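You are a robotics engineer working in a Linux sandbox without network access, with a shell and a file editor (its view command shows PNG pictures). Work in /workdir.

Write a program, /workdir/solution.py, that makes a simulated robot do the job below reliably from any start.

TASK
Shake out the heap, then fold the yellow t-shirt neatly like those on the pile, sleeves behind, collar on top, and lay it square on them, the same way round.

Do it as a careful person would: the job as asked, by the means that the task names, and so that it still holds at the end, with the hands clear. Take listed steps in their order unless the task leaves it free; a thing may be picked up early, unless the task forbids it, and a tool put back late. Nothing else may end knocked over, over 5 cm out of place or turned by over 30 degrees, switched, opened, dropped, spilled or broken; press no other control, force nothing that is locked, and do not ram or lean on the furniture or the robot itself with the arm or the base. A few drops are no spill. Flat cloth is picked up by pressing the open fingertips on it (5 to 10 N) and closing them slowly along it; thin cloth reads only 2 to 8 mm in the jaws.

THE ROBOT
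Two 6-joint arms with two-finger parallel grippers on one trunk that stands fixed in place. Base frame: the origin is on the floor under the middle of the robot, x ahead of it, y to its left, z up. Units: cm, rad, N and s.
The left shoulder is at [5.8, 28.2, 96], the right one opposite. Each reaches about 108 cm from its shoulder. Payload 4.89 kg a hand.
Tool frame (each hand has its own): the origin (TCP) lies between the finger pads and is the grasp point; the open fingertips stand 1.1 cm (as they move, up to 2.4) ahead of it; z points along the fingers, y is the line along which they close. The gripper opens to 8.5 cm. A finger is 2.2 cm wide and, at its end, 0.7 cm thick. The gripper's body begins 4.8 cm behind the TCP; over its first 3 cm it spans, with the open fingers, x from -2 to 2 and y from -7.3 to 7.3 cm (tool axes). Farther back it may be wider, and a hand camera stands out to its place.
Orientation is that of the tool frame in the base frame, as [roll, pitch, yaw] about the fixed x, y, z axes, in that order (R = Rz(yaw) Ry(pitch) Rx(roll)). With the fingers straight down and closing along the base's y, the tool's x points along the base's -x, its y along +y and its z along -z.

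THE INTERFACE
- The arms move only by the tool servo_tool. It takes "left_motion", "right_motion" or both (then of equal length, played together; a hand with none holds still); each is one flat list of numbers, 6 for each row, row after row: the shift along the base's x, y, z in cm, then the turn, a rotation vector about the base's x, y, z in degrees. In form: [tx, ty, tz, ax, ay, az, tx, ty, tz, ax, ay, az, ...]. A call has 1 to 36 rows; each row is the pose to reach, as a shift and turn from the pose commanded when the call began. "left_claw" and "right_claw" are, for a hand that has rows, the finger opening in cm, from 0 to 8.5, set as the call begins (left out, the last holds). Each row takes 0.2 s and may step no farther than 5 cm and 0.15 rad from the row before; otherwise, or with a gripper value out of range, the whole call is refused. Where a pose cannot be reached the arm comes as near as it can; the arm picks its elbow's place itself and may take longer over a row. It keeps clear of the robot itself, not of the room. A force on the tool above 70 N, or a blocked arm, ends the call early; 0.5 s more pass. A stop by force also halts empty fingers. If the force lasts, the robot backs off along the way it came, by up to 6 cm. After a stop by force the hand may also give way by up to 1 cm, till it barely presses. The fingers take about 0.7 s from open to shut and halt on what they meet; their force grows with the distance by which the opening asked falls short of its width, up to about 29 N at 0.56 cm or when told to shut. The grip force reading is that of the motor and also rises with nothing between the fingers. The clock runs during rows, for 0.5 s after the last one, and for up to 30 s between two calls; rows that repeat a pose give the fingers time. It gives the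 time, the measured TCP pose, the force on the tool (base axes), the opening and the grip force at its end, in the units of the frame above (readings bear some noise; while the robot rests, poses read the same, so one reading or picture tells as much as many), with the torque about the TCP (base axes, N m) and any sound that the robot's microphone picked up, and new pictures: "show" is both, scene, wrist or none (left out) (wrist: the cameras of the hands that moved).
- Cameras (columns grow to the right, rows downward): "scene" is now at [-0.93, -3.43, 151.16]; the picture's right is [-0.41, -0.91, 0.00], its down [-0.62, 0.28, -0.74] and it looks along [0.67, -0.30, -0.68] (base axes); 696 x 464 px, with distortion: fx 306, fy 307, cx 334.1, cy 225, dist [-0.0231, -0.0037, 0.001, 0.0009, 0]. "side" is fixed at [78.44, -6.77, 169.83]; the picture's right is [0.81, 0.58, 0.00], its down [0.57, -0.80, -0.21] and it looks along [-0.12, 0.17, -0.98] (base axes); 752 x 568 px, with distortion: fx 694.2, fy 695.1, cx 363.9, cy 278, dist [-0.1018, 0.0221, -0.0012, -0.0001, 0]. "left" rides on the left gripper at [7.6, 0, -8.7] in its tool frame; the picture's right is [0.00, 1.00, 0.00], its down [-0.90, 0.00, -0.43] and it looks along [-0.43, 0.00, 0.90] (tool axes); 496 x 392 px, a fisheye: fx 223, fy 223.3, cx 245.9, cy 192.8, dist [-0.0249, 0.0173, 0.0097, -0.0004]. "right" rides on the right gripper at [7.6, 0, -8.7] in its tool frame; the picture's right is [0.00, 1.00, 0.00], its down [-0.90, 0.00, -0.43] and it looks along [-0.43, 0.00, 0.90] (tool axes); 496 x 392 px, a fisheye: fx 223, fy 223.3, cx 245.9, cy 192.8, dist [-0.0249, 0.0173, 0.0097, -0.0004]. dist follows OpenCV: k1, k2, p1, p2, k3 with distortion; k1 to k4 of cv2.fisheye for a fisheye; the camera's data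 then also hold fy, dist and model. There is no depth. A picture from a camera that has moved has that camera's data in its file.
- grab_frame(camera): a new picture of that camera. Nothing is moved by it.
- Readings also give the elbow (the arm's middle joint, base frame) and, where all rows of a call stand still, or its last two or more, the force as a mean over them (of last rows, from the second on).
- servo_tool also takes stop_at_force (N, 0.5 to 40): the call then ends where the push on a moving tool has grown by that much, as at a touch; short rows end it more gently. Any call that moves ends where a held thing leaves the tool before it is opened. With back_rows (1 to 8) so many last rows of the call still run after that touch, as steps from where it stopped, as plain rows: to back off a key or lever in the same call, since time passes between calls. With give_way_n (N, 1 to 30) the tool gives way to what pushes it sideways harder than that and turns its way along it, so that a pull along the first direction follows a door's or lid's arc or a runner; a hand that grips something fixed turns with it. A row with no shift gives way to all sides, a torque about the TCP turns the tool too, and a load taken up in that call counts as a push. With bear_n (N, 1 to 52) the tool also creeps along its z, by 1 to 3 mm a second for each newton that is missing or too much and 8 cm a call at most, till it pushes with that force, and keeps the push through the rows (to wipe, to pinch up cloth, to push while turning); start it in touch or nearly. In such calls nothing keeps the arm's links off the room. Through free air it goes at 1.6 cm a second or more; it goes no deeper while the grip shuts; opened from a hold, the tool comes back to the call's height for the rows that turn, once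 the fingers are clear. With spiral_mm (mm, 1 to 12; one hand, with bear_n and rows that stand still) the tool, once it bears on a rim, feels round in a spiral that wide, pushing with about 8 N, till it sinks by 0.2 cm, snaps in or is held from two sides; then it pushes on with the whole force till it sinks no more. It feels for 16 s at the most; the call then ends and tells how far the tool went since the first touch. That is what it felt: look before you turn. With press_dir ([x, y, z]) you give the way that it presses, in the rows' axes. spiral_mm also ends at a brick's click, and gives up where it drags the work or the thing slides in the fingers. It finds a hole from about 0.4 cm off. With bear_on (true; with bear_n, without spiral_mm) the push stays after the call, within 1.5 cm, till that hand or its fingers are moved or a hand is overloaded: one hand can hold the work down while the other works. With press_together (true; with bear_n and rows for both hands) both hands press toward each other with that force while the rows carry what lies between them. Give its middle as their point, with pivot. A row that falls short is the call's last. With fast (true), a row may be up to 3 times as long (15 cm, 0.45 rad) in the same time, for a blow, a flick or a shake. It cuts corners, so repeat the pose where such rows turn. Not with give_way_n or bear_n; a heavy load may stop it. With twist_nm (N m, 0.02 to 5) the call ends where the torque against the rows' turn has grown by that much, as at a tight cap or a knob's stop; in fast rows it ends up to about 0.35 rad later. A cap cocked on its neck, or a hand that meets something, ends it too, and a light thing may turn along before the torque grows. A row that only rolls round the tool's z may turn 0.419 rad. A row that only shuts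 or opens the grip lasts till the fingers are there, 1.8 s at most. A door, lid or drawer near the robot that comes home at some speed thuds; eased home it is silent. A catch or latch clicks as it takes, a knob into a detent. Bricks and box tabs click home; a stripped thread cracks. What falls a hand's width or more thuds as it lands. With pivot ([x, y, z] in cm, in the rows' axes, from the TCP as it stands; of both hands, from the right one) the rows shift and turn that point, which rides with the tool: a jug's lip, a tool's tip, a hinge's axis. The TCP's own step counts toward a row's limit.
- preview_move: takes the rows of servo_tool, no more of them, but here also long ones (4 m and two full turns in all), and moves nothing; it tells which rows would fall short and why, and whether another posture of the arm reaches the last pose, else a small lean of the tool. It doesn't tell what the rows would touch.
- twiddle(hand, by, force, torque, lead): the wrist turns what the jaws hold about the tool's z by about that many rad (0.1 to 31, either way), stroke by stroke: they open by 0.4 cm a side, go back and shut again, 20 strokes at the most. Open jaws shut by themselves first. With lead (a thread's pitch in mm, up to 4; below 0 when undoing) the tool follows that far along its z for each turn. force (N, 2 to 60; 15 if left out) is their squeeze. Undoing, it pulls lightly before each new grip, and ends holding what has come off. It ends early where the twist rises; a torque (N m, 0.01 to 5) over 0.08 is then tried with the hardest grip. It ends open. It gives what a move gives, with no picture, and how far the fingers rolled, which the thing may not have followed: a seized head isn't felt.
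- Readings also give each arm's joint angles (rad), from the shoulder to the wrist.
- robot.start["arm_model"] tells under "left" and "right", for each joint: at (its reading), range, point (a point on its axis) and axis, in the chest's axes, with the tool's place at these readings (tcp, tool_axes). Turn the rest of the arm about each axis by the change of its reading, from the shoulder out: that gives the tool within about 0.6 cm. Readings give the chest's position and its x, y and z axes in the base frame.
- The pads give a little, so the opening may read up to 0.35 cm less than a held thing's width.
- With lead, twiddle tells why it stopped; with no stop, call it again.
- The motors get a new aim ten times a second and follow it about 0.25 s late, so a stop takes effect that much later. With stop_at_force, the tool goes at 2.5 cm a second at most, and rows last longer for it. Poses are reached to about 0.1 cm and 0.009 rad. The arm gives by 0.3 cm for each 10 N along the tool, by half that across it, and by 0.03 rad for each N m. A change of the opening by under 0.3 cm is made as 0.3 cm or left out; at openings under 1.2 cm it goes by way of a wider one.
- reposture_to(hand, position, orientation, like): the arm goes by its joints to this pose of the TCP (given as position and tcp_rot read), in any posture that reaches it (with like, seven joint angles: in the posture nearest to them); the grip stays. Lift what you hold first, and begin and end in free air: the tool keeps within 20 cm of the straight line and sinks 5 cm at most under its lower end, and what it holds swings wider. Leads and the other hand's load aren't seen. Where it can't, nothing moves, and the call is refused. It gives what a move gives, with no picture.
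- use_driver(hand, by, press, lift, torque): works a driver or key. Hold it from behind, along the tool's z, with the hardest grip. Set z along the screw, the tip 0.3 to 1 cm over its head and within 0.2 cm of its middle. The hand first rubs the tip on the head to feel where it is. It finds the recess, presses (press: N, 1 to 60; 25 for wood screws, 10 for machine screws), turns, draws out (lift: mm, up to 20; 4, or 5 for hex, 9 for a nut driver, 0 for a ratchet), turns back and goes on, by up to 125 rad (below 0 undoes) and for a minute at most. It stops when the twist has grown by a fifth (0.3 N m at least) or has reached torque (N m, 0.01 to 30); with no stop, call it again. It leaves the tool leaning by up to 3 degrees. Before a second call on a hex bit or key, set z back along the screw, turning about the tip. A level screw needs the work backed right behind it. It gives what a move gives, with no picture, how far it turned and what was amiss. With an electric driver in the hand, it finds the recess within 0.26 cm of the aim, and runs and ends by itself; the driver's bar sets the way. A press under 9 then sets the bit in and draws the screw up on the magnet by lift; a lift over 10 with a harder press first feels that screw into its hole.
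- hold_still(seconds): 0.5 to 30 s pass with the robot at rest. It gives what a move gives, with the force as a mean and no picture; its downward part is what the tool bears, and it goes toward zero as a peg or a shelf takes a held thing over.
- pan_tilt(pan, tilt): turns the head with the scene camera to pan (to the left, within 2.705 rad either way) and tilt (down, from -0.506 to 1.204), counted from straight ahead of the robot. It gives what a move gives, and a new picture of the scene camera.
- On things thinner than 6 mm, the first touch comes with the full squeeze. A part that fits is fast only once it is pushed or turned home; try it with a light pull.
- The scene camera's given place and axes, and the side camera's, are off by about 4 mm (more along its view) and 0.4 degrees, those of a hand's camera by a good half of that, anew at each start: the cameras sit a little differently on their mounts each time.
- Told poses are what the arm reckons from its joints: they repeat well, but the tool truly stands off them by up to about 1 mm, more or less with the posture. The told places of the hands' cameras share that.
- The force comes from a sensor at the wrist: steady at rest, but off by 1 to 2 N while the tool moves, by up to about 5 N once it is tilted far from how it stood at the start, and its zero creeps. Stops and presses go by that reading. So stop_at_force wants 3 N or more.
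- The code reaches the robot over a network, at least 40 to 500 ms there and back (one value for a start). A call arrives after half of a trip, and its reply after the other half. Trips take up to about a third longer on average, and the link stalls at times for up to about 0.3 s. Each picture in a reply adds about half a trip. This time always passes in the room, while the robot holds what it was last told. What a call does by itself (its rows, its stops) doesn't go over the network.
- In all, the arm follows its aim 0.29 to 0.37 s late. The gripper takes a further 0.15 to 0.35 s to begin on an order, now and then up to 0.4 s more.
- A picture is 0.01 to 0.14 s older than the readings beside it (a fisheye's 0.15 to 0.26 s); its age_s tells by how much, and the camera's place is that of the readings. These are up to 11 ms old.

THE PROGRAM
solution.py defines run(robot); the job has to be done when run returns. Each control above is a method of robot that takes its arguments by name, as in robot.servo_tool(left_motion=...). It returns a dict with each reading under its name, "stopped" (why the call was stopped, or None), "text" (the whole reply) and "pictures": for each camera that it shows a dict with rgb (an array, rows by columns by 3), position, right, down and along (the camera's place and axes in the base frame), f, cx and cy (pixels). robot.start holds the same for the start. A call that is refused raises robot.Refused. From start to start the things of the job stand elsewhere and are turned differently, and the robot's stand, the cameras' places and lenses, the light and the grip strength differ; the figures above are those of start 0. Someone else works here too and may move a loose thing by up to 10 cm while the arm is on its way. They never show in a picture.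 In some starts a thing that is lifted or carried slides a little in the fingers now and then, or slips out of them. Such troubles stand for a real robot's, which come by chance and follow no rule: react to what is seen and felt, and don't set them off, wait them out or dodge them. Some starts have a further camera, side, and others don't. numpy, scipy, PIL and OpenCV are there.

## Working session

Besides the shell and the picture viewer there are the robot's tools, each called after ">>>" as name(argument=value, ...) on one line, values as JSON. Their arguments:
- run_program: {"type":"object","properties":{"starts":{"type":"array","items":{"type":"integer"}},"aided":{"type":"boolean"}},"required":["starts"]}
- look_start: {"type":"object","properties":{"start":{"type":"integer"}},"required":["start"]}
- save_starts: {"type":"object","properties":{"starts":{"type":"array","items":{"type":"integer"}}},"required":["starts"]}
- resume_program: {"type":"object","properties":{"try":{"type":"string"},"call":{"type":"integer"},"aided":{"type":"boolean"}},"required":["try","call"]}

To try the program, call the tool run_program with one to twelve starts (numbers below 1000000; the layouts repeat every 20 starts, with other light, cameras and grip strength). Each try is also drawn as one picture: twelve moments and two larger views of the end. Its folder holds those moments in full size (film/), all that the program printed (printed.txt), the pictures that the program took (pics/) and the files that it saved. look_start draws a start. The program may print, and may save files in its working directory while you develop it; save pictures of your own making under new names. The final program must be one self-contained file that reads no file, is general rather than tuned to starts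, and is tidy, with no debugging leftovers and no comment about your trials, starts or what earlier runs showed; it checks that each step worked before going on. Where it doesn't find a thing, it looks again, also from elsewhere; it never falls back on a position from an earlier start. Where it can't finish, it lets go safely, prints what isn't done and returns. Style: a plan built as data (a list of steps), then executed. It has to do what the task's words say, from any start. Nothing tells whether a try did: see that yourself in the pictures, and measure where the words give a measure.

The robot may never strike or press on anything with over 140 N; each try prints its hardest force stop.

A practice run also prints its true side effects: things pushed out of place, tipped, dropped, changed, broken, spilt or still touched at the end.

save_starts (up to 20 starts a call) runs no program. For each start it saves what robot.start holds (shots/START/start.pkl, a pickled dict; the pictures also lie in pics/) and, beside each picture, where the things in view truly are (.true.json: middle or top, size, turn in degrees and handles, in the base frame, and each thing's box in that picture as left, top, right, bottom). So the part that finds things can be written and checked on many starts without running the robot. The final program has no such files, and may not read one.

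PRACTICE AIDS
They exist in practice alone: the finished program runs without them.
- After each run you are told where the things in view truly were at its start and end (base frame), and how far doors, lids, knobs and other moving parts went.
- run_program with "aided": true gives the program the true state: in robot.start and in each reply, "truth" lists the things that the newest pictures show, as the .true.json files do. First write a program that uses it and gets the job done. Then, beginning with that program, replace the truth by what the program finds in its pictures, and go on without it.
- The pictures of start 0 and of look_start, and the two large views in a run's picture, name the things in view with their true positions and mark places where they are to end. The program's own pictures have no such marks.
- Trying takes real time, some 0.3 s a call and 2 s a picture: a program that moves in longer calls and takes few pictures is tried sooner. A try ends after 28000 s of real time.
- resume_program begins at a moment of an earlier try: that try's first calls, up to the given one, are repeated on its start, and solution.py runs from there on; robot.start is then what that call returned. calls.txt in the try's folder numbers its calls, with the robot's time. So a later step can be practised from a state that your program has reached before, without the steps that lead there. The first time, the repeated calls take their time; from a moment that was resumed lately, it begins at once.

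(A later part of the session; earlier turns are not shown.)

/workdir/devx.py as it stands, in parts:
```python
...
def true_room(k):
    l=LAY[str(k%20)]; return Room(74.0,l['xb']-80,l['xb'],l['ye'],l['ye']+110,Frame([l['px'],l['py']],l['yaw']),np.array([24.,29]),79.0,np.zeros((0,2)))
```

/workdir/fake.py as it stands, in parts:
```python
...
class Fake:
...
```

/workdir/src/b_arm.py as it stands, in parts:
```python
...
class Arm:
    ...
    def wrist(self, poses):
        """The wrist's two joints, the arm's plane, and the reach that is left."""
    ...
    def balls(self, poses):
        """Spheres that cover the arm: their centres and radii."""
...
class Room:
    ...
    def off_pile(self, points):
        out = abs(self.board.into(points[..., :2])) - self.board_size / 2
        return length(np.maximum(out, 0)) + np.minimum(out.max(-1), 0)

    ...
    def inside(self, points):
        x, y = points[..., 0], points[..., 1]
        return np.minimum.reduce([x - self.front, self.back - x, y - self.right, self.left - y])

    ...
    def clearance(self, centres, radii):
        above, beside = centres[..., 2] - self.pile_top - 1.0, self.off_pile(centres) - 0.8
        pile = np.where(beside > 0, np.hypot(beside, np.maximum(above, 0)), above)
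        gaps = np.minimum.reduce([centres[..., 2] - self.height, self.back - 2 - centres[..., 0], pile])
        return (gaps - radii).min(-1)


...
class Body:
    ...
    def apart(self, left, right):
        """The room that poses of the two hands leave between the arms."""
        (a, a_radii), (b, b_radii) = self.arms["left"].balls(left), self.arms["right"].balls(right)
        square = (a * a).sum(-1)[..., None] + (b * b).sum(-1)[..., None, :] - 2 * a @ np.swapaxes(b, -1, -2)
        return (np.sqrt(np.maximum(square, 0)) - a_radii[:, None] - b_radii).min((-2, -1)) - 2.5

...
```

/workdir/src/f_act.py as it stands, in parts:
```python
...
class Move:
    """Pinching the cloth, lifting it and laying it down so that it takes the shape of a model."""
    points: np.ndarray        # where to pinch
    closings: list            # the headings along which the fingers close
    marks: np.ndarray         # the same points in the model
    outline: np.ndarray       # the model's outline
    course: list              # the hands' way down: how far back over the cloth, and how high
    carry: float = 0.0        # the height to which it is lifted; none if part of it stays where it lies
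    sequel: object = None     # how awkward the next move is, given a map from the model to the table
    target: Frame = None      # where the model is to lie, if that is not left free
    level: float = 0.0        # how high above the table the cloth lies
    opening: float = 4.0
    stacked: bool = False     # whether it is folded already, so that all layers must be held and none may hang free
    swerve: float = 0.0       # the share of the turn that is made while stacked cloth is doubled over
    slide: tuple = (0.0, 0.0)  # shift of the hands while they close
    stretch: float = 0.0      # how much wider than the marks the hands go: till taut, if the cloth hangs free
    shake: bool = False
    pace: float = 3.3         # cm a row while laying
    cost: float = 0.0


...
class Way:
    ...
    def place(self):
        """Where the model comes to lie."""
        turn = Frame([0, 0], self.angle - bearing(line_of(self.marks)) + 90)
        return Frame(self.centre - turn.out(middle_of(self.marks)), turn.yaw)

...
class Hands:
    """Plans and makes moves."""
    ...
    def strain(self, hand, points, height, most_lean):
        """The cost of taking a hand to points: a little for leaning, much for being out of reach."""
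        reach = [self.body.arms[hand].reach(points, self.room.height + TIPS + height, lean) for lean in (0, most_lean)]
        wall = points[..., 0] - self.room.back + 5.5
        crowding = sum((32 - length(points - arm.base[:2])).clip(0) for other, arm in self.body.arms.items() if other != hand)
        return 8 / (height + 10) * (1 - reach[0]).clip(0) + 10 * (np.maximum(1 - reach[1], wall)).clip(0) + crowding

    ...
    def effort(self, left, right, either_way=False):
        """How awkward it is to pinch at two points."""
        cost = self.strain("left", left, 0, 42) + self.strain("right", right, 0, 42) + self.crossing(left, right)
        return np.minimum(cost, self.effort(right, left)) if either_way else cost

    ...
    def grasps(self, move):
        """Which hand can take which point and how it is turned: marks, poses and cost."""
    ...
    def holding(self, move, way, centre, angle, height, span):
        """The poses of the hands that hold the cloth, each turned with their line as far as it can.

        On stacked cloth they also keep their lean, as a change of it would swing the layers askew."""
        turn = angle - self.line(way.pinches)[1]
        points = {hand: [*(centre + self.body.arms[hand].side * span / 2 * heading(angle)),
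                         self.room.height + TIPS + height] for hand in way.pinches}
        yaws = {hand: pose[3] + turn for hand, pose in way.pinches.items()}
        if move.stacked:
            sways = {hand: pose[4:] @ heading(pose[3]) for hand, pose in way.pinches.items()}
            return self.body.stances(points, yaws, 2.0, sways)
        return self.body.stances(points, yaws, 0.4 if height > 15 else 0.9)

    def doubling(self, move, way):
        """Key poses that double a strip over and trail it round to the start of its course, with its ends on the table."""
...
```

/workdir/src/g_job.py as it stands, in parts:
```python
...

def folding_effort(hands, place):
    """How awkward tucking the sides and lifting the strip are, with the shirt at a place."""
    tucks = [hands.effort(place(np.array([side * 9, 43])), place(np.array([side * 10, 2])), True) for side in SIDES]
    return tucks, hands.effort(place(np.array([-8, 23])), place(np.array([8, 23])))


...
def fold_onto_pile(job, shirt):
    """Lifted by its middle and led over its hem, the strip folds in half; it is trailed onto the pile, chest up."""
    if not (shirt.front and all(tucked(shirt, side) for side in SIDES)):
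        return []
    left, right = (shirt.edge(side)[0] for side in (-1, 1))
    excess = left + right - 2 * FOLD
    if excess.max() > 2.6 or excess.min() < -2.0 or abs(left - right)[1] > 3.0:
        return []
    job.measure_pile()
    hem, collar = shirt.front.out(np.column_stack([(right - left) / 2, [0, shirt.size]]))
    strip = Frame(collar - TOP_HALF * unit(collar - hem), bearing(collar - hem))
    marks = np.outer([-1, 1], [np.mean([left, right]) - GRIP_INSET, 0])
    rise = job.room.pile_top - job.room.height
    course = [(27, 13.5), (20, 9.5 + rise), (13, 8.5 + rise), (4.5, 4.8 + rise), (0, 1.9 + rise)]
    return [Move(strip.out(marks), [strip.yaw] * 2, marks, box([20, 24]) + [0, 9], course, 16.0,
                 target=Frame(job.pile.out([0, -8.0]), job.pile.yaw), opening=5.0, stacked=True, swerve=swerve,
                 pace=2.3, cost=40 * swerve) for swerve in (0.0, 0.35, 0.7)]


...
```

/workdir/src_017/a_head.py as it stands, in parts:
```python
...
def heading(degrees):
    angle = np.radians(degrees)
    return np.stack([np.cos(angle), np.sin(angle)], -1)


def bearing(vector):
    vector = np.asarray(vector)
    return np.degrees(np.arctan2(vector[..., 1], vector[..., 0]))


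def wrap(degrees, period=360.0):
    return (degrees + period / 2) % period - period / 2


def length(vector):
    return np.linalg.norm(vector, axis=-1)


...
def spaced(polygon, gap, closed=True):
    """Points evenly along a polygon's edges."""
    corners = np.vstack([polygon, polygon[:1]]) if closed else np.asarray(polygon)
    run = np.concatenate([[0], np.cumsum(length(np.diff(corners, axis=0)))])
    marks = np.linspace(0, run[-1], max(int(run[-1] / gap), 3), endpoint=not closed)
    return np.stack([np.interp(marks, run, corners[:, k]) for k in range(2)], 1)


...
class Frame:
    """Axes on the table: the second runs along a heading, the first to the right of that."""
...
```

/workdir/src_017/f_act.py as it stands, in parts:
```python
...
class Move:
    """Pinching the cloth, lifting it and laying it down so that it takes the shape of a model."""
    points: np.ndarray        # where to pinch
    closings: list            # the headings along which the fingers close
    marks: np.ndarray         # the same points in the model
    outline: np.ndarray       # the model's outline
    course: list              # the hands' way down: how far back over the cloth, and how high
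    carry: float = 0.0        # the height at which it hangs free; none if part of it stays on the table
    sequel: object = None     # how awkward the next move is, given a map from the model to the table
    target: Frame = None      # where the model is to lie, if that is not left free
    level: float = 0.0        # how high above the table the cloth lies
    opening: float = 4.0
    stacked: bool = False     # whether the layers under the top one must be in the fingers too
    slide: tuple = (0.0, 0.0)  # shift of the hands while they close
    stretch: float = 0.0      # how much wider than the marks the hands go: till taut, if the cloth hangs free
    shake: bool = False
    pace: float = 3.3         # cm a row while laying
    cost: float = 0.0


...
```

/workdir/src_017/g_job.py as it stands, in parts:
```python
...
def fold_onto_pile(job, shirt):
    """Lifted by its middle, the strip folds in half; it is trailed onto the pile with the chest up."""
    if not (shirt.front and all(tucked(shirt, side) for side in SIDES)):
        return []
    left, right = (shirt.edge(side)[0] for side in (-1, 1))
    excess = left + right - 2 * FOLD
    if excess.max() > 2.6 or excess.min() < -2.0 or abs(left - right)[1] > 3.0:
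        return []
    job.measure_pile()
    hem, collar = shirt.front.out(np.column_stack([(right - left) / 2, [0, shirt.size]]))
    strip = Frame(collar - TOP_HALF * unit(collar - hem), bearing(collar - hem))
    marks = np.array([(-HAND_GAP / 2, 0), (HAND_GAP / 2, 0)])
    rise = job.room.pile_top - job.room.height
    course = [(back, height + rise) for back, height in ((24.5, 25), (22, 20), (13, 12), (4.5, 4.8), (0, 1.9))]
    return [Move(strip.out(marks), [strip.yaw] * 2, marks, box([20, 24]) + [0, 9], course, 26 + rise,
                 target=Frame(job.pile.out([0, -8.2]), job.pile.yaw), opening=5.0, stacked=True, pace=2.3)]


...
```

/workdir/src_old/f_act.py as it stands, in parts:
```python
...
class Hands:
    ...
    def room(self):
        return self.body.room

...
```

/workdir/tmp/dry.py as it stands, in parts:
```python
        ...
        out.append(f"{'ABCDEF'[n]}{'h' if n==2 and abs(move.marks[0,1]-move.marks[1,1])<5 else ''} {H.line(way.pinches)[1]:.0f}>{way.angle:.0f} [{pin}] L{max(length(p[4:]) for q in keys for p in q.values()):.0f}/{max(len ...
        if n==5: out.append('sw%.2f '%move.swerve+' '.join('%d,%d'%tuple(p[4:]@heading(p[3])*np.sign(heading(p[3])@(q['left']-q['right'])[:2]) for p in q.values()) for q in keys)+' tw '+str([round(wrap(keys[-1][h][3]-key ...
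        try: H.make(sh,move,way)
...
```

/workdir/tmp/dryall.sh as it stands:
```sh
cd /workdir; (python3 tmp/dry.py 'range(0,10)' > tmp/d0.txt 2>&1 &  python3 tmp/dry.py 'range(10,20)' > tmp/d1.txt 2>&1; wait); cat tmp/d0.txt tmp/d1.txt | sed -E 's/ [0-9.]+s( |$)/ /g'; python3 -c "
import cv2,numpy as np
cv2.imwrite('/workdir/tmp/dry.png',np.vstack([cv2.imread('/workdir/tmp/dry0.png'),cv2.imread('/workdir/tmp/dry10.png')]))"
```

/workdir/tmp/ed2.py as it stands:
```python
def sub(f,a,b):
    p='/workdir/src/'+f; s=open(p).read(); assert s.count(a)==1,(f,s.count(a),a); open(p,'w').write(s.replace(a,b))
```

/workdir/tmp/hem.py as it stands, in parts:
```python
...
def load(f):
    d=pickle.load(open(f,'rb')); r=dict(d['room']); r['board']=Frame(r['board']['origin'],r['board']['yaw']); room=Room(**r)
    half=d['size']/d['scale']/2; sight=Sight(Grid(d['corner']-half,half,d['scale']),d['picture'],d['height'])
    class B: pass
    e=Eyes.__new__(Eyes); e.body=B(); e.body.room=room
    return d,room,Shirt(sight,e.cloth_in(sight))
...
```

```bash
cd /workdir; python3 - <<'EOF'
exec(open('/workdir/tmp/ed2.py').read())
sub('g_job.py','''    return tucks, hands.effort(place(np.array([-8, 23])), place(np.array([8, 23])))
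''','''    leaning_wrist = hands.strain("right", place(np.array([21, 23])), 0, 0)
    return tucks, hands.effort(place(np.array([-8, 23])), place(np.array([8, 23]))) + 0.5 * leaning_wrist
''')
EOF
bash tmp/dryall.sh | cut -c1-330 | sed -E 's/\| sw.*//'
```

```text
0 193 A 15>10 [0/0] L30/0 m2.6 | B 90>75 [0/0 0/0] L24/0 m0.9 | Ch 75>60 [0/0 0/0] L48/30 m1.0 | D 149>90 [0/0 37/40] L42/0 m0.8 | E 90>90 [0/0 0/0] L0/0 m2.6 | F 0>91 [0/5 0/20] L30/20 m0.1 
1 191 A 17>20 [0/0] L24/0 m1.4 | B 100>75 [0/0 0/0] L24/0 m1.0 | Ch 75>60 [0/0 0/0] L42/24 m0.9 | D 149>90 [0/0 30/30] L42/0 m1.2 | E 90>90 [0/0 0/0] L0/0 m2.6 | F 0>93 [0/5 0/20] L30/20 m0.1 
2 185 A 0>0 [0/0] L6/0 m1.0 | B 79>75 [0/0 0/0] L18/0 m0.9 | Ch 75>8 [0/0 0/0] L72/6 m1.1 | D 98>90 [0/0 0/20] L30/0 m0.8 | E 90>90 [0/0 0/0] L0/0 m2.6 | F -0>88 [0/0 0/40] L40/40 m0.3 
3 191 A 7>10 [0/0] L24/0 m1.1 | B 90>75 [0/0 0/0] L24/0 m0.7 | Ch 75>22 [0/0 0/0] L66/12 m0.8 | D 112>98 [0/0 0/0] L42/0 m1.0 | E 98>98 [0/0 0/0] L0/0 m1.5 | F 7>103 [0/5 0/20] L25/20 m0.3 
4 191 A 33>30 [0/0] L30/0 m2.3 | B 109>98 [0/0 0/0] L18/0 m0.9 | Ch 97>60 [0/0 0/0] L24/0 m1.0 | D 150>105 [0/0 0/0] L36/0 m1.0 | E 105>105 [0/0 0/0] L0/0 m2.6 | F 15>88 [0/5 0/20] L25/20 m0.1 
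5 185 A 12>10 [0/0] L12/0 m1.0 | B 90>75 [0/0 0/0] L18/0 m0.9 | Ch 75>0 [0/0 0/0] L60/30 m0.4 | D 90>90 [0/0 0/15] L30/0 m0.8 | E 90>90 [0/0 0/0] L0/0 m2.6 | F -0>82 [0/0 0/40] L40/40 m0.3 
6 190 A 13>10 [0/0] L30/0 m1.7 | B 90>75 [0/0 0/0] L24/6 m1.9 | Ch 75>52 [0/0 0/0] L36/6 m0.6 | D 142>90 [0/0 15/20] L42/0 m0.8 | E 90>90 [0/0 0/10] L10/0 m0.9 | F 0>85 [7/5 0/20] L40/20 m-0.5 
7 188 A 6>10 [0/0] L24/0 m1.5 | B 90>90 [0/0 0/0] L18/0 m1.3 | Ch 90>45 [0/0 0/0] L30/6 m0.8 | D 135>105 [0/0 0/0] L48/0 m1.0 | E 105>105 [0/0 7/10] L10/0 m1.2 | F 15>92 [0/5 0/20] L25/20 m0.1 
8 183 A 11>10 [0/0] L18/0 m1.0 | B 90>68 [0/0 0/0] L24/0 m0.8 | Ch 67>0 [0/9 0/0] L72/30 m-0.1 | D 90>98 [0/0 0/0] L48/0 m1.0 | E 98>98 [0/0 0/15] L15/6 m1.3 | F 7>83 [0/15 0/20] L40/20 m0.1 
9 189 A -10>10 [0/0] L18/0 m1.2 | B 90>82 [0/0 0/0] L30/18 m1.0 | Ch 82>0 [0/5 0/0] L78/18 m-0.1 | D 90>90 [0/0 0/10] L30/6 m0.8 | E 90>90 [0/0 0/0] L0/0 m1.6 | F -0>99 [0/0 0/40] L45/40 m0.1 
10 185 A 3>0 [0/0] L24/0 m1.1 | B 79>90 [0/0 0/0] L36/36 m0.8 | Ch 90>0 [0/5 0/0] L72/42 m-0.9 | D 90>90 [0/0 0/0] L42/0 m0.9 | E 90>90 [0/0 0/10] L10/6 m1.7 | F 0>90 [0/20 0/20] L45/20 m0.1 
11 187 A 22>20 [0/0] L30/0 m1.7 | B 100>98 [0/0 0/0] L18/0 m1.6 | Ch 97>38 [0/0 0/0] L54/0 m0.9 | D 127>98 [0/0 0/0] L36/0 m0.9 | E 98>98 [0/0 0/0] L0/0 m2.6 | F 7>91 [0/15 0/20] L30/20 m0.1 
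12 192 A 0>0 [0/0] L36/0 m0.9 | B 79>75 [0/0 0/0] L18/0 m1.7 | Ch 75>45 [0/0 0/0] L30/6 m0.8 | D 135>112 [0/0 0/0] L54/0 m1.4 | E 113>113 [0/0 0/25] L25/6 m1.3 | F 22>92 [0/15 0/20] L40/20 m0.3 
13 221 A -7>-10 [0/0] L18/0 m1.0 | B 69>82 [0/0 0/0] L42/42 m0.6 | Ch 82>52 [0/5 22/0] L42/24 m0.0 | D -35>8 [0/5 15/35] L66/6 m-0.4 | D 8>30 [22/10 0/0] L30/6 m0.0 | E 26>30 [0/0 0/0] L6/0 m1.1 | F 120>76 [0/0 0/40] L45/45 m0.3 
14 184 A 29>10 [0/0] L12/0 m1.0 | B 90>82 [0/0 0/0] L24/12 m1.1 | Ch 82>0 [0/0 0/0] L72/18 m0.1 | D 90>90 [0/0 0/0] L24/6 m0.8 | E 90>90 [0/0 0/0] L0/0 m1.9 | F 0>87 [0/5 7/30] L40/35 m-0.6 
15 183 A 3>10 [0/0] L12/0 m1.1 | B 90>90 [0/0 0/0] L30/30 m0.3 | Ch 90>-8 [0/0 0/0] L60/18 m0.6 | D 83>90 [0/0 0/0] L12/0 m1.0 | E 90>90 [0/0 0/0] L0/0 m2.6 | F -0>80 [0/0 0/40] L45/40 m0.3 
16 186 A 34>10 [0/0] L18/0 m1.7 | B 90>90 [0/0 0/0] L36/36 m0.9 | Ch 90>0 [0/5 0/0] L72/36 m-0.6 | D 90>90 [0/0 0/0] L42/0 m1.0 | E 90>90 [0/0 0/5] L5/0 m1.0 | F 0>92 [0/15 0/19] L45/25 m0.1 
17 184 A -10>0 [0/0] L12/0 m2.2 | B 79>75 [0/0 0/0] L18/0 m1.4 | Ch 75>8 [0/0 0/0] L72/0 m0.8 | D 98>98 [0/0 0/0] L24/0 m0.9 | E 97>97 [0/0 0/0] L0/0 m2.6 | F 8>89 [0/0 0/40] L40/40 m0.4 
18 182 A -0>10 [0/0] L24/0 m1.3 | B 90>90 [0/0 0/0] L36/36 m0.7 | Ch 90>0 [0/0 0/0] L72/54 m-0.2 | D 90>98 [0/0 0/0] L66/0 m1.2 | E 97>98 [0/0 15/29] L30/18 m1.2 | F 7>87 [0/15 0/20] L45/20 m0.2 
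19 189 A 26>30 [0/0] L18/0 m1.4 | B 109>82 [0/0 0/0] L24/0 m1.6 | Ch 82>45 [0/0 0/0] L30/6 m1.0 | D 135>82 [0/0 0/0] L24/0 m0.5 | E 83>83 [0/0 0/0] L0/0 m2.6 | F -8>75 [0/14 0/20] L35/20 m0.1 
```

View /workdir/tmp/dry.png

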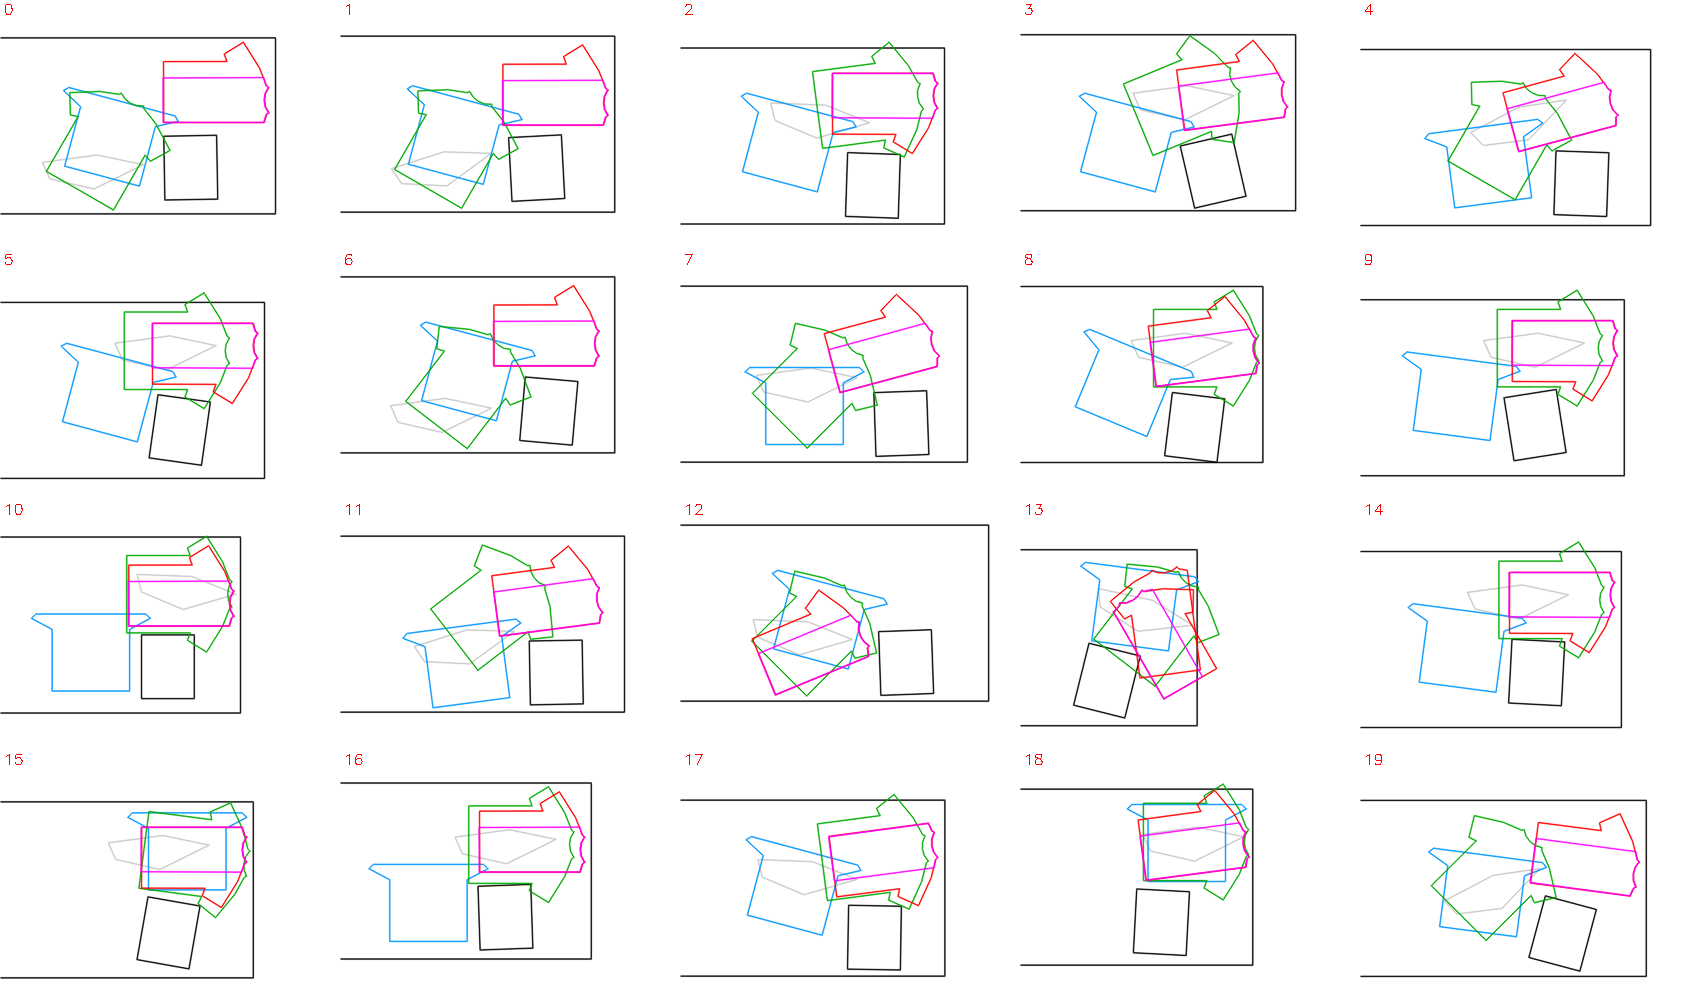

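```bash
cd /workdir; python3 -c "
import json
L=json.load(open('layouts.json'))
for k,v in L.items(): print(k,v)"; cat > tmp/l13.py <<'EOF'
import os,glob,sys
os.chdir('/workdir/tmp'); exec(open('/workdir/devx.py').read())
sys.path.insert(0,'/workdir'); from fake import Fake
k=int(sys.argv[1]); f=Fake(k); job=Job(f); b=job.body; room=b.room=job.room=true_room(k); room.left=room.right+145; H=job.hands=Hands(b,job.eyes)
room.height=73.6; room.pile_top=78.6
for yaw in (-110,-90,-75,-60,-45,-30,0):
  print('yaw',yaw)
  for x in range(86,45,-5):
    row=''
    for y in range(70,25,-5):
        s=Frame([x,y],yaw); P=s.out(spaced(box([20,47]),3))
        if room.inside(P).min()<-3 or room.off_pile(P).min()<0: row+='        .        '; continue
        m=np.array([(-5.9,0),(5.9,0)]); mv=Move(s.out(m),[yaw]*2,m,None,None,stacked=True)
        best=None
        for marks,ch in H.grasps(mv):
            if marks['left'][0]>0: continue
            for poses,c in ch:
                if best is None or c<best[0]: best=c,poses
        row+='        x        ' if best is None else ' %3d/%3d %3d/%3d '%tuple(v for p in best[1].values() for v in (wrap(p[3]-yaw-90,180),p[4:]@heading(yaw+90)))
    print(x,row)
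EOF
python3 tmp/l13.py 13
```

```text
0 {'px': 49.0, 'py': 13.5, 'yaw': 1.0, 'xb': 108.0, 'ye': -25.0}
1 {'px': 48.8, 'py': 10.8, 'yaw': 3.0, 'xb': 108.8, 'ye': -24.7}
2 {'px': 40.9, 'py': 12.5, 'yaw': -2.0, 'xb': 103.4, 'ye': -20.0}
3 {'px': 47.4, 'py': 12.4, 'yaw': 13.0, 'xb': 109.4, 'ye': -25.1}
4 {'px': 41.7, 'py': -0.4, 'yaw': -2.0, 'xb': 102.7, 'ye': -31.9}
5 {'px': 43.4, 'py': 18.5, 'yaw': -8.0, 'xb': 101.4, 'ye': -20.0}
6 {'px': 52.0, 'py': 5.3, 'yaw': -5.0, 'xb': 113.0, 'ye': -24.7}
7 {'px': 46.3, 'py': -0.4, 'yaw': 2.0, 'xb': 108.8, 'ye': -30.4}
8 {'px': 44.6, 'py': 20.8, 'yaw': -7.0, 'xb': 108.6, 'ye': -10.2}
9 {'px': 45.6, 'py': 20.6, 'yaw': 9.0, 'xb': 102.6, 'ye': -19.9}
10 {'px': 49.4, 'py': 23.9, 'yaw': 0.0, 'xb': 108.4, 'ye': -9.100000000000001}
11 {'px': 46.8, 'py': 1.9, 'yaw': 1.0, 'xb': 108.8, 'ye': -29.1}
12 {'px': 51.3, 'py': -2.6, 'yaw': 2.0, 'xb': 113.8, 'ye': -40.1}
13 {'px': 43.1, 'py': 60.7, 'yaw': -14.0, 'xb': 102.6, 'ye': 19.700000000000003}
14 {'px': 46.8, 'py': 19.9, 'yaw': -3.0, 'xb': 101.8, 'ye': -18.6}
15 {'px': 42.1, 'py': 23.6, 'yaw': -10.0, 'xb': 101.6, 'ye': -14.899999999999999}
16 {'px': 49.2, 'py': 25.0, 'yaw': 2.0, 'xb': 110.2, 'ye': -14.0}
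17 {'px': 39.9, 'py': 11.8, 'yaw': -1.0, 'xb': 102.4, 'ye': -20.2}
18 {'px': 46.9, 'py': 35.9, 'yaw': -3.0, 'xb': 107.4, 'ye': -5.600000000000001}
19 {'px': 41.8, 'py': 8.1, 'yaw': -15.0, 'xb': 102.3, 'ye': -29.9}
yaw -110
86         x                x                x                x                x                x                .                .                .        
81         x                x                x                x                x                x                .                .                .        
76         x                x                x                x                x                x                .                .                .        
71         .                .                x                x                x                x                .                .                .        
66         .                .                .                .                .           0/-15 -74/-11         .                .                .        
61         .                .                .                .                .                .                .                .                .        
56         .                .                .                .                .                .                .                .                .        
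51         .                .                .                .                .                .                .                .                .        
46         .                .                .                .                .                .                .                .                .        
yaw -90
86         x                x                x                x                x                x                .                .                .        
81         x                x                x                x                x                x                .                .                .        
76         x                x                x                x                x                x                .                .                .        
71         x                x                x                x                x           0/  0  45/ 31         .                .                .        
66         .                .                .                .                .                .                .                .                .        
61         .                .                .                .                .                .                .                .                .        
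56         .                .                .                .                .                .                .                .                .        
51         .                .                .                .                .                .                .                .                .        
46         .                .                .                .                .                .                .                .                .        
yaw -75
86         x                x                x                x                x                x                .                .                .        
81         x                x                x                x                x                x                .                .                .        
76         x                x                x                x                x                x                .                .                .        
71         x                x                .                .                .                .                .                .                .        
66         .                .                .                .                .                .                .                .                .        
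61         .                .                .                .                .                .                .                .                .        
56         .                .                .                .                .                .                .                .                .        
51         .                .                .                .                .                .                .                .                .        
46         .                .                .                .                .                .                .                .                .        
yaw -60
86         .                .                .                .                .                .                .                .                .        
81         x                x                x                x                x                x                .                .                .        
76         x                x                .                .                .                .                .                .                .        
71         x                .                .                .                .                .                .                .                .        
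66         .                .                .                .                .                .                .                .                .        
61         .                .                .                .                .                .                .                .                .        
56         .                .                .                .                .                .                .                .                .        
51         .                .                .                .                .                .                .                .                .        
46         .                .                .                .                .                .                .                .                .        
yaw -45
86         .                .                .                .                .                .                .                .                .        
81         x                x                .                .                x                x                .                .                .        
76         x                .                .                .                .                .                .                .                .        
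71         .                .                .                .                .                .                .                .                .        
66         .                .                .                .                .                .                .                .                .        
61         .                .                .                .                .                .                .                .                .        
56         .                .                .                .                .                .                .                .                .        
51         .                .                .                .                .                .                .                .                .        
46         .                .                .                .                .                .                .                .                .        
yaw -30
86         .                .                .                .                .                .                .                .                .        
81         x                .                .                .                .                x           0/  0  -7/ 44         .                .        
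76         .                .                .                .                .                .                .                .                .        
71         .                .                .                .                .                .                .                .                .        
66         .                .                .                .                .                .                .                .                .        
61         .                .                .                .                .                .                .                .                .        
56         .                .                .                .                .                .                .                .                .        
51         .                .                .                .                .                .                .                .                .        
46         .                .                .                .                .                .                .                .                .        
yaw 0
86         .                .                .                .                .                .                .                .                .        
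81         .                .                .                .                .                x                x           0/  0 -15/ 43    0/  0   0/ 45 
76         .                .                .                .                .                .                .           0/  0   0/ 35    0/  0   0/ 20 
71         .                .                .                .                .                .                .           0/  0   0/ 20    0/  0   0/ 20 
66         .                .                .                .                .                .                .           0/  0   0/ 20    0/  0   0/ 20 
61         .                .                .                .                .                .                .           0/  0   0/ 20    0/  0   0/ 20 
56         .                .                .                .                .                .                .           0/  0   0/ 20    0/  0   0/ 20 
51         .                .                .                .                .                .                .           0/  0   0/ 20    0/  0   0/ 20 
46         .                .                .                .                .                .                .           0/  0   0/ 20    0/  0   0/ 20 
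```

```bash
cd /workdir; cat > tmp/l13b.py <<'EOF'
exec(open('/workdir/tmp/l13.py').read().split('for yaw in')[0])
for (x,y,yaw) in [(71,45,-90),(71,42,-90),(68,42,-100)]:
  s=Frame([x,y],yaw); m=s.out([(-5.9,0),(5.9,0)]); print(x,y,yaw)
  for ly in (0,180):
   for ry in (0,180):
    for ll,rl in ((0,30),(0,45),(0,55),(-15,45),(-25,45),(-25,35)):
        u=heading(yaw+90); L=np.array([*m[0],76.5,wrap(yaw+90+ly),*(ll*u)]); R=np.array([*m[1],76.5,wrap(yaw+90+ry),*(rl*u)])
        print('  ',ly,ry,ll,rl,'reach',b.arms['left'].wrist(L)[3].round(1),b.arms['right'].wrist(R)[3].round(1),'apart',b.apart(L,R).round(1),'room',[room.clearance(*b.arms[h].balls(p)).round(1) for h,p in zip(HANDS,(L,R))]) if (ly,ry)!=(180,180) else 0
EOF
python3 tmp/l13b.py 13 | head -40
```

```text
71 45 -90
   0 0 0 30 reach 20.0 -7.6 apart -0.8 room [np.float64(2.6), np.float64(-1.9)]
   0 0 0 45 reach 20.0 -6.3 apart 1.5 room [np.float64(2.6), np.float64(-3.0)]
   0 0 0 55 reach 20.0 -6.5 apart 3.0 room [np.float64(2.6), np.float64(-3.0)]
   0 0 -15 45 reach 14.2 -6.3 apart 4.7 room [np.float64(2.6), np.float64(-3.0)]
   0 0 -25 45 reach 9.6 -6.3 apart 6.9 room [np.float64(2.5), np.float64(-3.0)]
   0 0 -25 35 reach 9.6 -7.0 apart 5.2 room [np.float64(2.5), np.float64(-2.9)]
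   0 180 0 30 reach 20.0 -7.6 apart -5.7 room [np.float64(2.6), np.float64(2.5)]
   0 180 0 45 reach 20.0 -6.3 apart -3.2 room [np.float64(2.6), np.float64(1.1)]
   0 180 0 55 reach 20.0 -6.5 apart -1.4 room [np.float64(2.6), np.float64(-0.7)]
   0 180 -15 45 reach 14.2 -6.3 apart -1.1 room [np.float64(2.6), np.float64(1.1)]
   0 180 -25 45 reach 9.6 -6.3 apart 0.9 room [np.float64(2.5), np.float64(1.1)]
   0 180 -25 35 reach 9.6 -7.0 apart -1.3 room [np.float64(2.5), np.float64(2.4)]
   180 0 0 30 reach -2.0 -7.6 apart 0.8 room [np.float64(2.6), np.float64(-1.9)]
   180 0 0 45 reach -2.0 -6.3 apart 3.9 room [np.float64(2.6), np.float64(-3.0)]
   180 0 0 55 reach -2.0 -6.5 apart 6.5 room [np.float64(2.6), np.float64(-3.0)]
   180 0 -15 45 reach -2.9 -6.3 apart 7.7 room [np.float64(2.6), np.float64(-3.0)]
   180 0 -25 45 reach -3.5 -6.3 apart 7.8 room [np.float64(2.5), np.float64(-3.0)]
   180 0 -25 35 reach -3.5 -7.0 apart 5.2 room [np.float64(2.5), np.float64(-2.9)]
71 42 -90
   0 0 0 30 reach 20.0 -5.0 apart -0.8 room [np.float64(2.6), np.float64(-0.0)]
   0 0 0 45 reach 20.0 -3.7 apart 1.5 room [np.float64(2.6), np.float64(-0.1)]
   0 0 0 55 reach 20.0 -3.8 apart 3.0 room [np.float64(2.6), np.float64(-1.3)]
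   0 0 -15 45 reach 14.2 -3.7 apart 4.7 room [np.float64(2.6), np.float64(-0.1)]
   0 0 -25 45 reach 9.6 -3.7 apart 6.9 room [np.float64(2.5), np.float64(-0.1)]
   0 0 -25 35 reach 9.6 -4.4 apart 5.3 room [np.float64(2.5), np.float64(-0.2)]
   0 180 0 30 reach 20.0 -5.0 apart -5.7 room [np.float64(2.6), np.float64(2.5)]
   0 180 0 45 reach 20.0 -3.7 apart -3.2 room [np.float64(2.6), np.float64(2.0)]
   0 180 0 55 reach 20.0 -3.8 apart -1.4 room [np.float64(2.6), np.float64(0.6)]
   0 180 -15 45 reach 14.2 -3.7 apart -1.1 room [np.float64(2.6), np.float64(2.0)]
   0 180 -25 45 reach 9.6 -3.7 apart 0.9 room [np.float64(2.5), np.float64(2.0)]
   0 180 -25 35 reach 9.6 -4.4 apart -1.3 room [np.float64(2.5), np.float64(2.4)]
   180 0 0 30 reach -3.3 -5.0 apart 0.6 room [np.float64(2.6), np.float64(-0.0)]
   180 0 0 45 reach -3.3 -3.7 apart 3.8 room [np.float64(2.6), np.float64(-0.1)]
   180 0 0 55 reach -3.3 -3.8 apart 6.3 room [np.float64(2.6), np.float64(-1.3)]
   180 0 -15 45 reach -3.9 -3.7 apart 7.7 room [np.float64(2.6), np.float64(-0.1)]
   180 0 -25 45 reach -4.3 -3.7 apart 7.8 room [np.float64(2.5), np.float64(-0.1)]
   180 0 -25 35 reach -4.3 -4.4 apart 5.9 room [np.float64(2.5), np.float64(-0.2)]
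68 42 -100
   0 0 0 30 reach 20.0 -6.2 apart -0.8 room [np.float64(2.6), np.float64(-1.7)]
```

```bash
cd /workdir; python3 - <<'EOF'
exec(open('/workdir/tmp/ed2.py').read())
sub('g_job.py','''    leaning_wrist = hands.strain("right", place(np.array([21, 23])), 0, 0)
    return tucks, hands.effort(place(np.array([-8, 23])), place(np.array([8, 23]))) + 0.5 * leaning_wrist
''','''    middle, hem, board = place(np.array([0, 23])), place(np.zeros(2)), hands.room.board
    slip = sideslip(middle, bearing(hem - middle).mean(), Frame(board.out([0, -8]), board.yaw))
    return tucks, hands.effort(place(np.array([-8, 23])), place(np.array([8, 23]))) + 0.3 * slip.clip(0, 30)
''')
sub('g_job.py','''def folding_effort(hands, place):
''','''def sideslip(middle, way, target):
    """How much too far the ends of a doubled strip would be dragged sideways or back on their way to a target.

    The hands set out from its middle along the heading `way`."""
    shift = target.out([0, 37]) - middle - 11 * heading(way)
    ways = heading(way + np.linspace(0, wrap(target.yaw + 180 - way), 5))
    return (length(shift[..., None, :] - (shift @ ways.T).clip(0)[..., None] * ways).min(-1) - 10).clip(0)


def folding_effort(hands, place):
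''')
sub('g_job.py','''    course = [(27, 13.5), (20, 9.5 + rise), (13, 8.5 + rise), (4.5, 4.8 + rise), (0, 1.9 + rise)]
    return [Move(strip.out(marks), [strip.yaw] * 2, marks, box([20, 24]) + [0, 9], course, 16.0,
                 target=Frame(job.pile.out([0, -8.0]), job.pile.yaw), opening=5.0, stacked=True, swerve=swerve,
                 pace=2.3, cost=40 * swerve) for swerve in (0.0, 0.35, 0.7)]
''','''    high, low = np.array([[(24.5, 25), (22, 20), (13, 12), (4.5, 4.8), (0, 1.9)],
                          [(27, 13.5 - rise), (20, 9.5), (13, 8.5), (4.5, 4.8), (0, 1.9)]]) + [0, rise]
    hanging = Move(strip.out(marks), [strip.yaw] * 2, marks, box([20, 24]) + [0, 9], high, 26 + rise,
                   target=Frame(job.pile.out([0, -8.0]), job.pile.yaw), opening=5.0, stacked=True, pace=2.3, cost=30)
    moves = [hanging]
    for swerve in (0.0, 0.35):
        way = strip.yaw + 180 + swerve * wrap(job.pile.yaw - strip.yaw)
        cost = 40 * swerve + 2 * sideslip(strip.origin, way, hanging.target)
        moves.append(replace(hanging, course=low, carry=16.0, swerve=swerve, cost=cost))
    return moves
''')
sub('g_job.py','''Lifted by its middle and led over its hem, the strip folds in half; it is trailed onto the pile, chest up.''','''Lifted by its middle, the strip folds in half; it is trailed onto the pile with the chest up.

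    Its sides stay in best if its ends never leave the table, so it hangs free only where that cannot be done.''')
sub('f_act.py','''    stacked: bool = False     # whether it is folded already, so that all layers must be held and none may hang free
    swerve: float = 0.0       # the share of the turn that is made while stacked cloth is doubled over
''','''    stacked: bool = False     # whether the layers under the top one must be in the fingers too
    swerve: float = None      # if it is doubled over on the table: the share of the turn that is made meanwhile
''')
sub('f_act.py','''        if move.stacked:
            return self.doubling(move, way)
''','''        if move.swerve is not None:
            return self.doubling(move, way)
''')
EOF
sed -i "s/'sw%.2f '%move.swerve/'sw%s c%d '%(move.swerve,move.cost)/" tmp/dry.py; bash tmp/dryall.sh | sed -E 's/^([0-9]+ [0-9]+) A[^|]*\|[^|]*\|/\1/' | cut -c1-260
```

```text
0 193 Ch 75>60 [0/0 0/0] L48/30 m1.0 | D 149>90 [0/0 37/40] L42/0 m0.8 | E 90>90 [0/0 0/0] L0/0 m2.6 | F 0>91 [0/5 0/20] L30/20 m0.1 | sw0.0 c0 -5,20 0,30 0,30 -5,25 -5,20 -5,20 -4,20 -5,20 -5,20 -5,20 -5,20 -5,20 -5,20 -5,20 tw [0, 0]
1 191 Ch 75>60 [0/0 0/0] L42/24 m0.9 | D 149>90 [0/0 30/30] L42/0 m1.2 | E 90>90 [0/0 0/0] L0/0 m2.6 | F 0>93 [0/5 0/20] L30/20 m0.1 | sw0.0 c0 -5,20 -5,25 0,30 -5,25 -5,20 -5,20 -5,20 -5,19 -4,19 -4,19 -4,19 -4,19 -4,19 -4,19 tw [0, 0]
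2 185 Ch 75>8 [0/0 0/0] L72/6 m1.1 | D 98>90 [0/0 0/20] L30/0 m0.8 | E 90>90 [0/0 0/0] L0/0 m2.6 | F -0>88 [0/0 0/40] L40/40 m0.3 | sw0.0 c0 0,40 0,40 0,40 0,40 0,39 0,40 0,40 0,40 0,40 0,40 0,40 0,40 0,40 0,40 tw [0, 0]
3 191 Ch 75>22 [0/0 0/0] L66/12 m0.8 | D 112>98 [0/0 0/0] L42/0 m1.0 | E 98>98 [0/0 0/0] L0/0 m1.5 | F 7>103 [0/5 0/20] L25/20 m0.3 | sw0.0 c0 -5,20 -5,20 0,24 -5,24 -4,20 -5,20 -4,20 -4,19 -4,20 -4,20 -4,20 -4,20 -4,20 -4,20 tw [0, 0]
4 192 Ch 97>60 [0/0 0/0] L24/0 m1.0 | D 150>90 [0/0 0/0] L24/0 m0.9 | E 90>90 [0/0 0/0] L0/0 m2.6 | F 0>88 [0/5 0/20] L30/20 m0.1 | sw0.0 c0 -4,19 -4,19 -4,19 0,30 -4,20 -5,20 -5,20 -5,20 -5,20 -5,20 -5,20 -5,20 -5,20 -5,20 tw [0, 0]
5 185 Ch 75>0 [0/0 0/0] L60/30 m0.4 | D 90>90 [0/0 0/15] L30/0 m0.8 | E 90>90 [0/0 0/0] L0/0 m2.6 | F -0>82 [0/0 0/40] L40/40 m0.3 | sw0.0 c0 0,40 0,40 0,40 0,40 0,40 0,40 0,39 0,40 0,40 0,40 0,40 0,40 0,40 0,40 tw [0, 0]
6 196 Ch 75>52 [0/0 0/0] L36/6 m0.6 | D 142>90 [0/0 15/20] L42/0 m0.9 | E 90>90 [0/0 0/5] L5/0 m1.2 | D 90>90 [0/0 0/0] L42/0 m0.9 | E 90>90 [0/0 0/5] L5/0 m1.1 
7 191 Ch 90>45 [0/0 0/0] L30/6 m0.8 | D 135>90 [0/0 0/0] L30/0 m1.0 | E 90>90 [0/0 0/0] L0/0 m2.6 | F 0>92 [0/5 0/20] L30/20 m0.1 | sw0.0 c0 -5,20 -5,20 0,30 -4,25 -5,19 -5,20 -5,20 -5,20 -5,20 -5,20 -5,20 -5,20 -5,20 -5,20 tw [0, 0]
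8 183 Ch 67>0 [0/9 0/0] L72/30 m-0.1 | D 90>98 [0/0 0/0] L48/0 m1.0 | E 98>98 [0/0 0/15] L15/6 m1.3 | F 7>83 [0/15 0/20] L40/20 m0.1 | sw0.0 c0 -15,20 -15,20 -15,20 -15,40 -15,19 -15,20 -14,20 -14,20 -14,20 -14,20 -14,20 -14,20 -14,20 tw [0, 0]
9 189 Ch 82>0 [0/5 0/0] L78/18 m-0.1 | D 90>90 [0/0 0/10] L30/6 m0.8 | E 90>90 [0/0 0/0] L0/0 m1.6 | F -0>99 [0/0 0/40] L45/40 m0.1 | sw0.0 c0 0,40 0,40 5,45 0,45 0,40 0,40 0,40 0,39 0,40 0,40 0,40 0,40 0,40 0,40 tw [0, 0]
10 185 Ch 90>0 [0/5 0/0] L72/42 m-0.9 | D 90>90 [0/0 0/0] L42/0 m0.9 | E 90>90 [0/0 0/10] L10/6 m1.7 | F 0>90 [0/20 0/20] L45/20 m0.1 | sw0.0 c0 -20,20 -20,20 -15,24 -20,44 -20,35 -20,20 -20,20 -20,20 -20,20 -20,20 -20,20 -20,20 -20,20 -20,20 tw [0, 0]
11 192 Ch 97>38 [0/0 0/0] L54/0 m0.9 | D 127>90 [0/0 0/0] L24/0 m1.0 | E 90>90 [0/0 0/0] L0/0 m2.6 | F 0>91 [0/5 0/20] L30/20 m0.1 | sw0.0 c0 -5,20 -5,20 0,30 -5,25 -5,20 -5,20 -5,20 -4,20 -5,20 -5,20 -5,20 -5,20 -5,20 -5,20 tw [0, 0]
12 191 Ch 75>45 [0/0 0/0] L30/6 m0.8 | D 135>98 [0/0 0/0] L48/0 m0.9 | E 98>98 [0/0 7/10] L10/0 m1.1 | F 8>92 [0/0 7/20] L40/20 m-0.0 | sw0.0 c5 0,20 5,29 10,40 0,29 0,20 0,20 0,19 0,20 0,20 0,20 0,20 0,20 0,20 0,20 tw [0, 0]
13 189 Ch 82>52 [0/5 22/0] L42/24 m0.0 | D 145>82 [7/5 30/25] L48/0 m0.1 | E 83>83 [0/0 0/20] L20/12 m1.3 | F -5>76 [0/0 30/45] L45/45 m0.3 | swNone c30 0,45 0,45 0,44 0,45 0,45 0,45 0,45 0,45 0,45 0,44 0,45 0,45 tw [0, 8]
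14 184 Ch 82>0 [0/0 0/0] L72/18 m0.1 | D 90>90 [0/0 0/0] L24/6 m0.8 | E 90>90 [0/0 0/0] L0/0 m1.9 | F 0>87 [0/5 7/30] L40/35 m-0.6 | sw0.0 c0 -5,30 -5,34 0,40 -5,40 -5,35 -5,35 -5,34 -5,34 -5,35 -5,35 -5,35 -5,35 -5,35 -5,35 tw [0, 0]
15 183 Ch 90>-8 [0/0 0/0] L60/18 m0.6 | D 83>90 [0/0 0/0] L12/0 m1.0 | E 90>90 [0/0 0/0] L0/0 m2.6 | F -0>80 [0/0 0/40] L45/40 m0.3 | sw0.0 c0 0,40 0,40 0,40 0,45 0,40 0,40 0,40 0,39 0,39 0,39 0,39 0,39 0,39 0,39 tw [0, 0]
16 186 Ch 90>0 [0/5 0/0] L72/36 m-0.6 | D 90>90 [0/0 0/0] L42/0 m1.0 | E 90>90 [0/0 0/5] L5/0 m1.0 | F 0>92 [0/15 0/19] L45/25 m0.1 | sw0.0 c0 -14,19 -9,29 -4,35 -14,44 -14,30 -14,25 -15,25 -15,25 -15,25 -15,25 -15,25 -15,25 -15,25 -15,25 tw [0, 0]
17 184 Ch 75>8 [0/0 0/0] L72/0 m0.8 | D 98>98 [0/0 0/0] L24/0 m0.9 | E 97>97 [0/0 0/0] L0/0 m2.6 | F 8>89 [0/0 0/40] L40/40 m0.4 | sw0.0 c0 0,40 0,40 0,40 0,40 0,40 0,40 0,40 0,40 0,40 0,40 0,40 0,40 0,40 0,40 tw [0, 0]
18 182 Ch 90>0 [0/0 0/0] L72/54 m-0.2 | D 90>98 [0/0 0/0] L66/0 m1.2 | E 97>98 [0/0 15/29] L30/18 m1.2 | F 7>87 [0/15 0/20] L45/20 m0.2 | sw0.0 c0 -15,19 -15,19 -15,19 -15,45 -15,35 -15,20 -15,20 -15,20 -15,20 -15,20 -15,20 -15,20 -15,20 tw [0, 0]
19 189 Ch 82>45 [0/0 0/0] L30/6 m1.0 | D 135>82 [0/0 0/0] L24/0 m0.5 | E 83>83 [0/0 0/0] L0/0 m2.6 | F -8>75 [0/14 0/20] L35/20 m0.1 | sw0.0 c0 -14,19 -9,29 -4,35 -14,19 -15,20 -15,20 -15,20 -15,20 -15,20 -15,20 -15,20 -15,20 -15,20 -15,20 tw [0, 0]
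```

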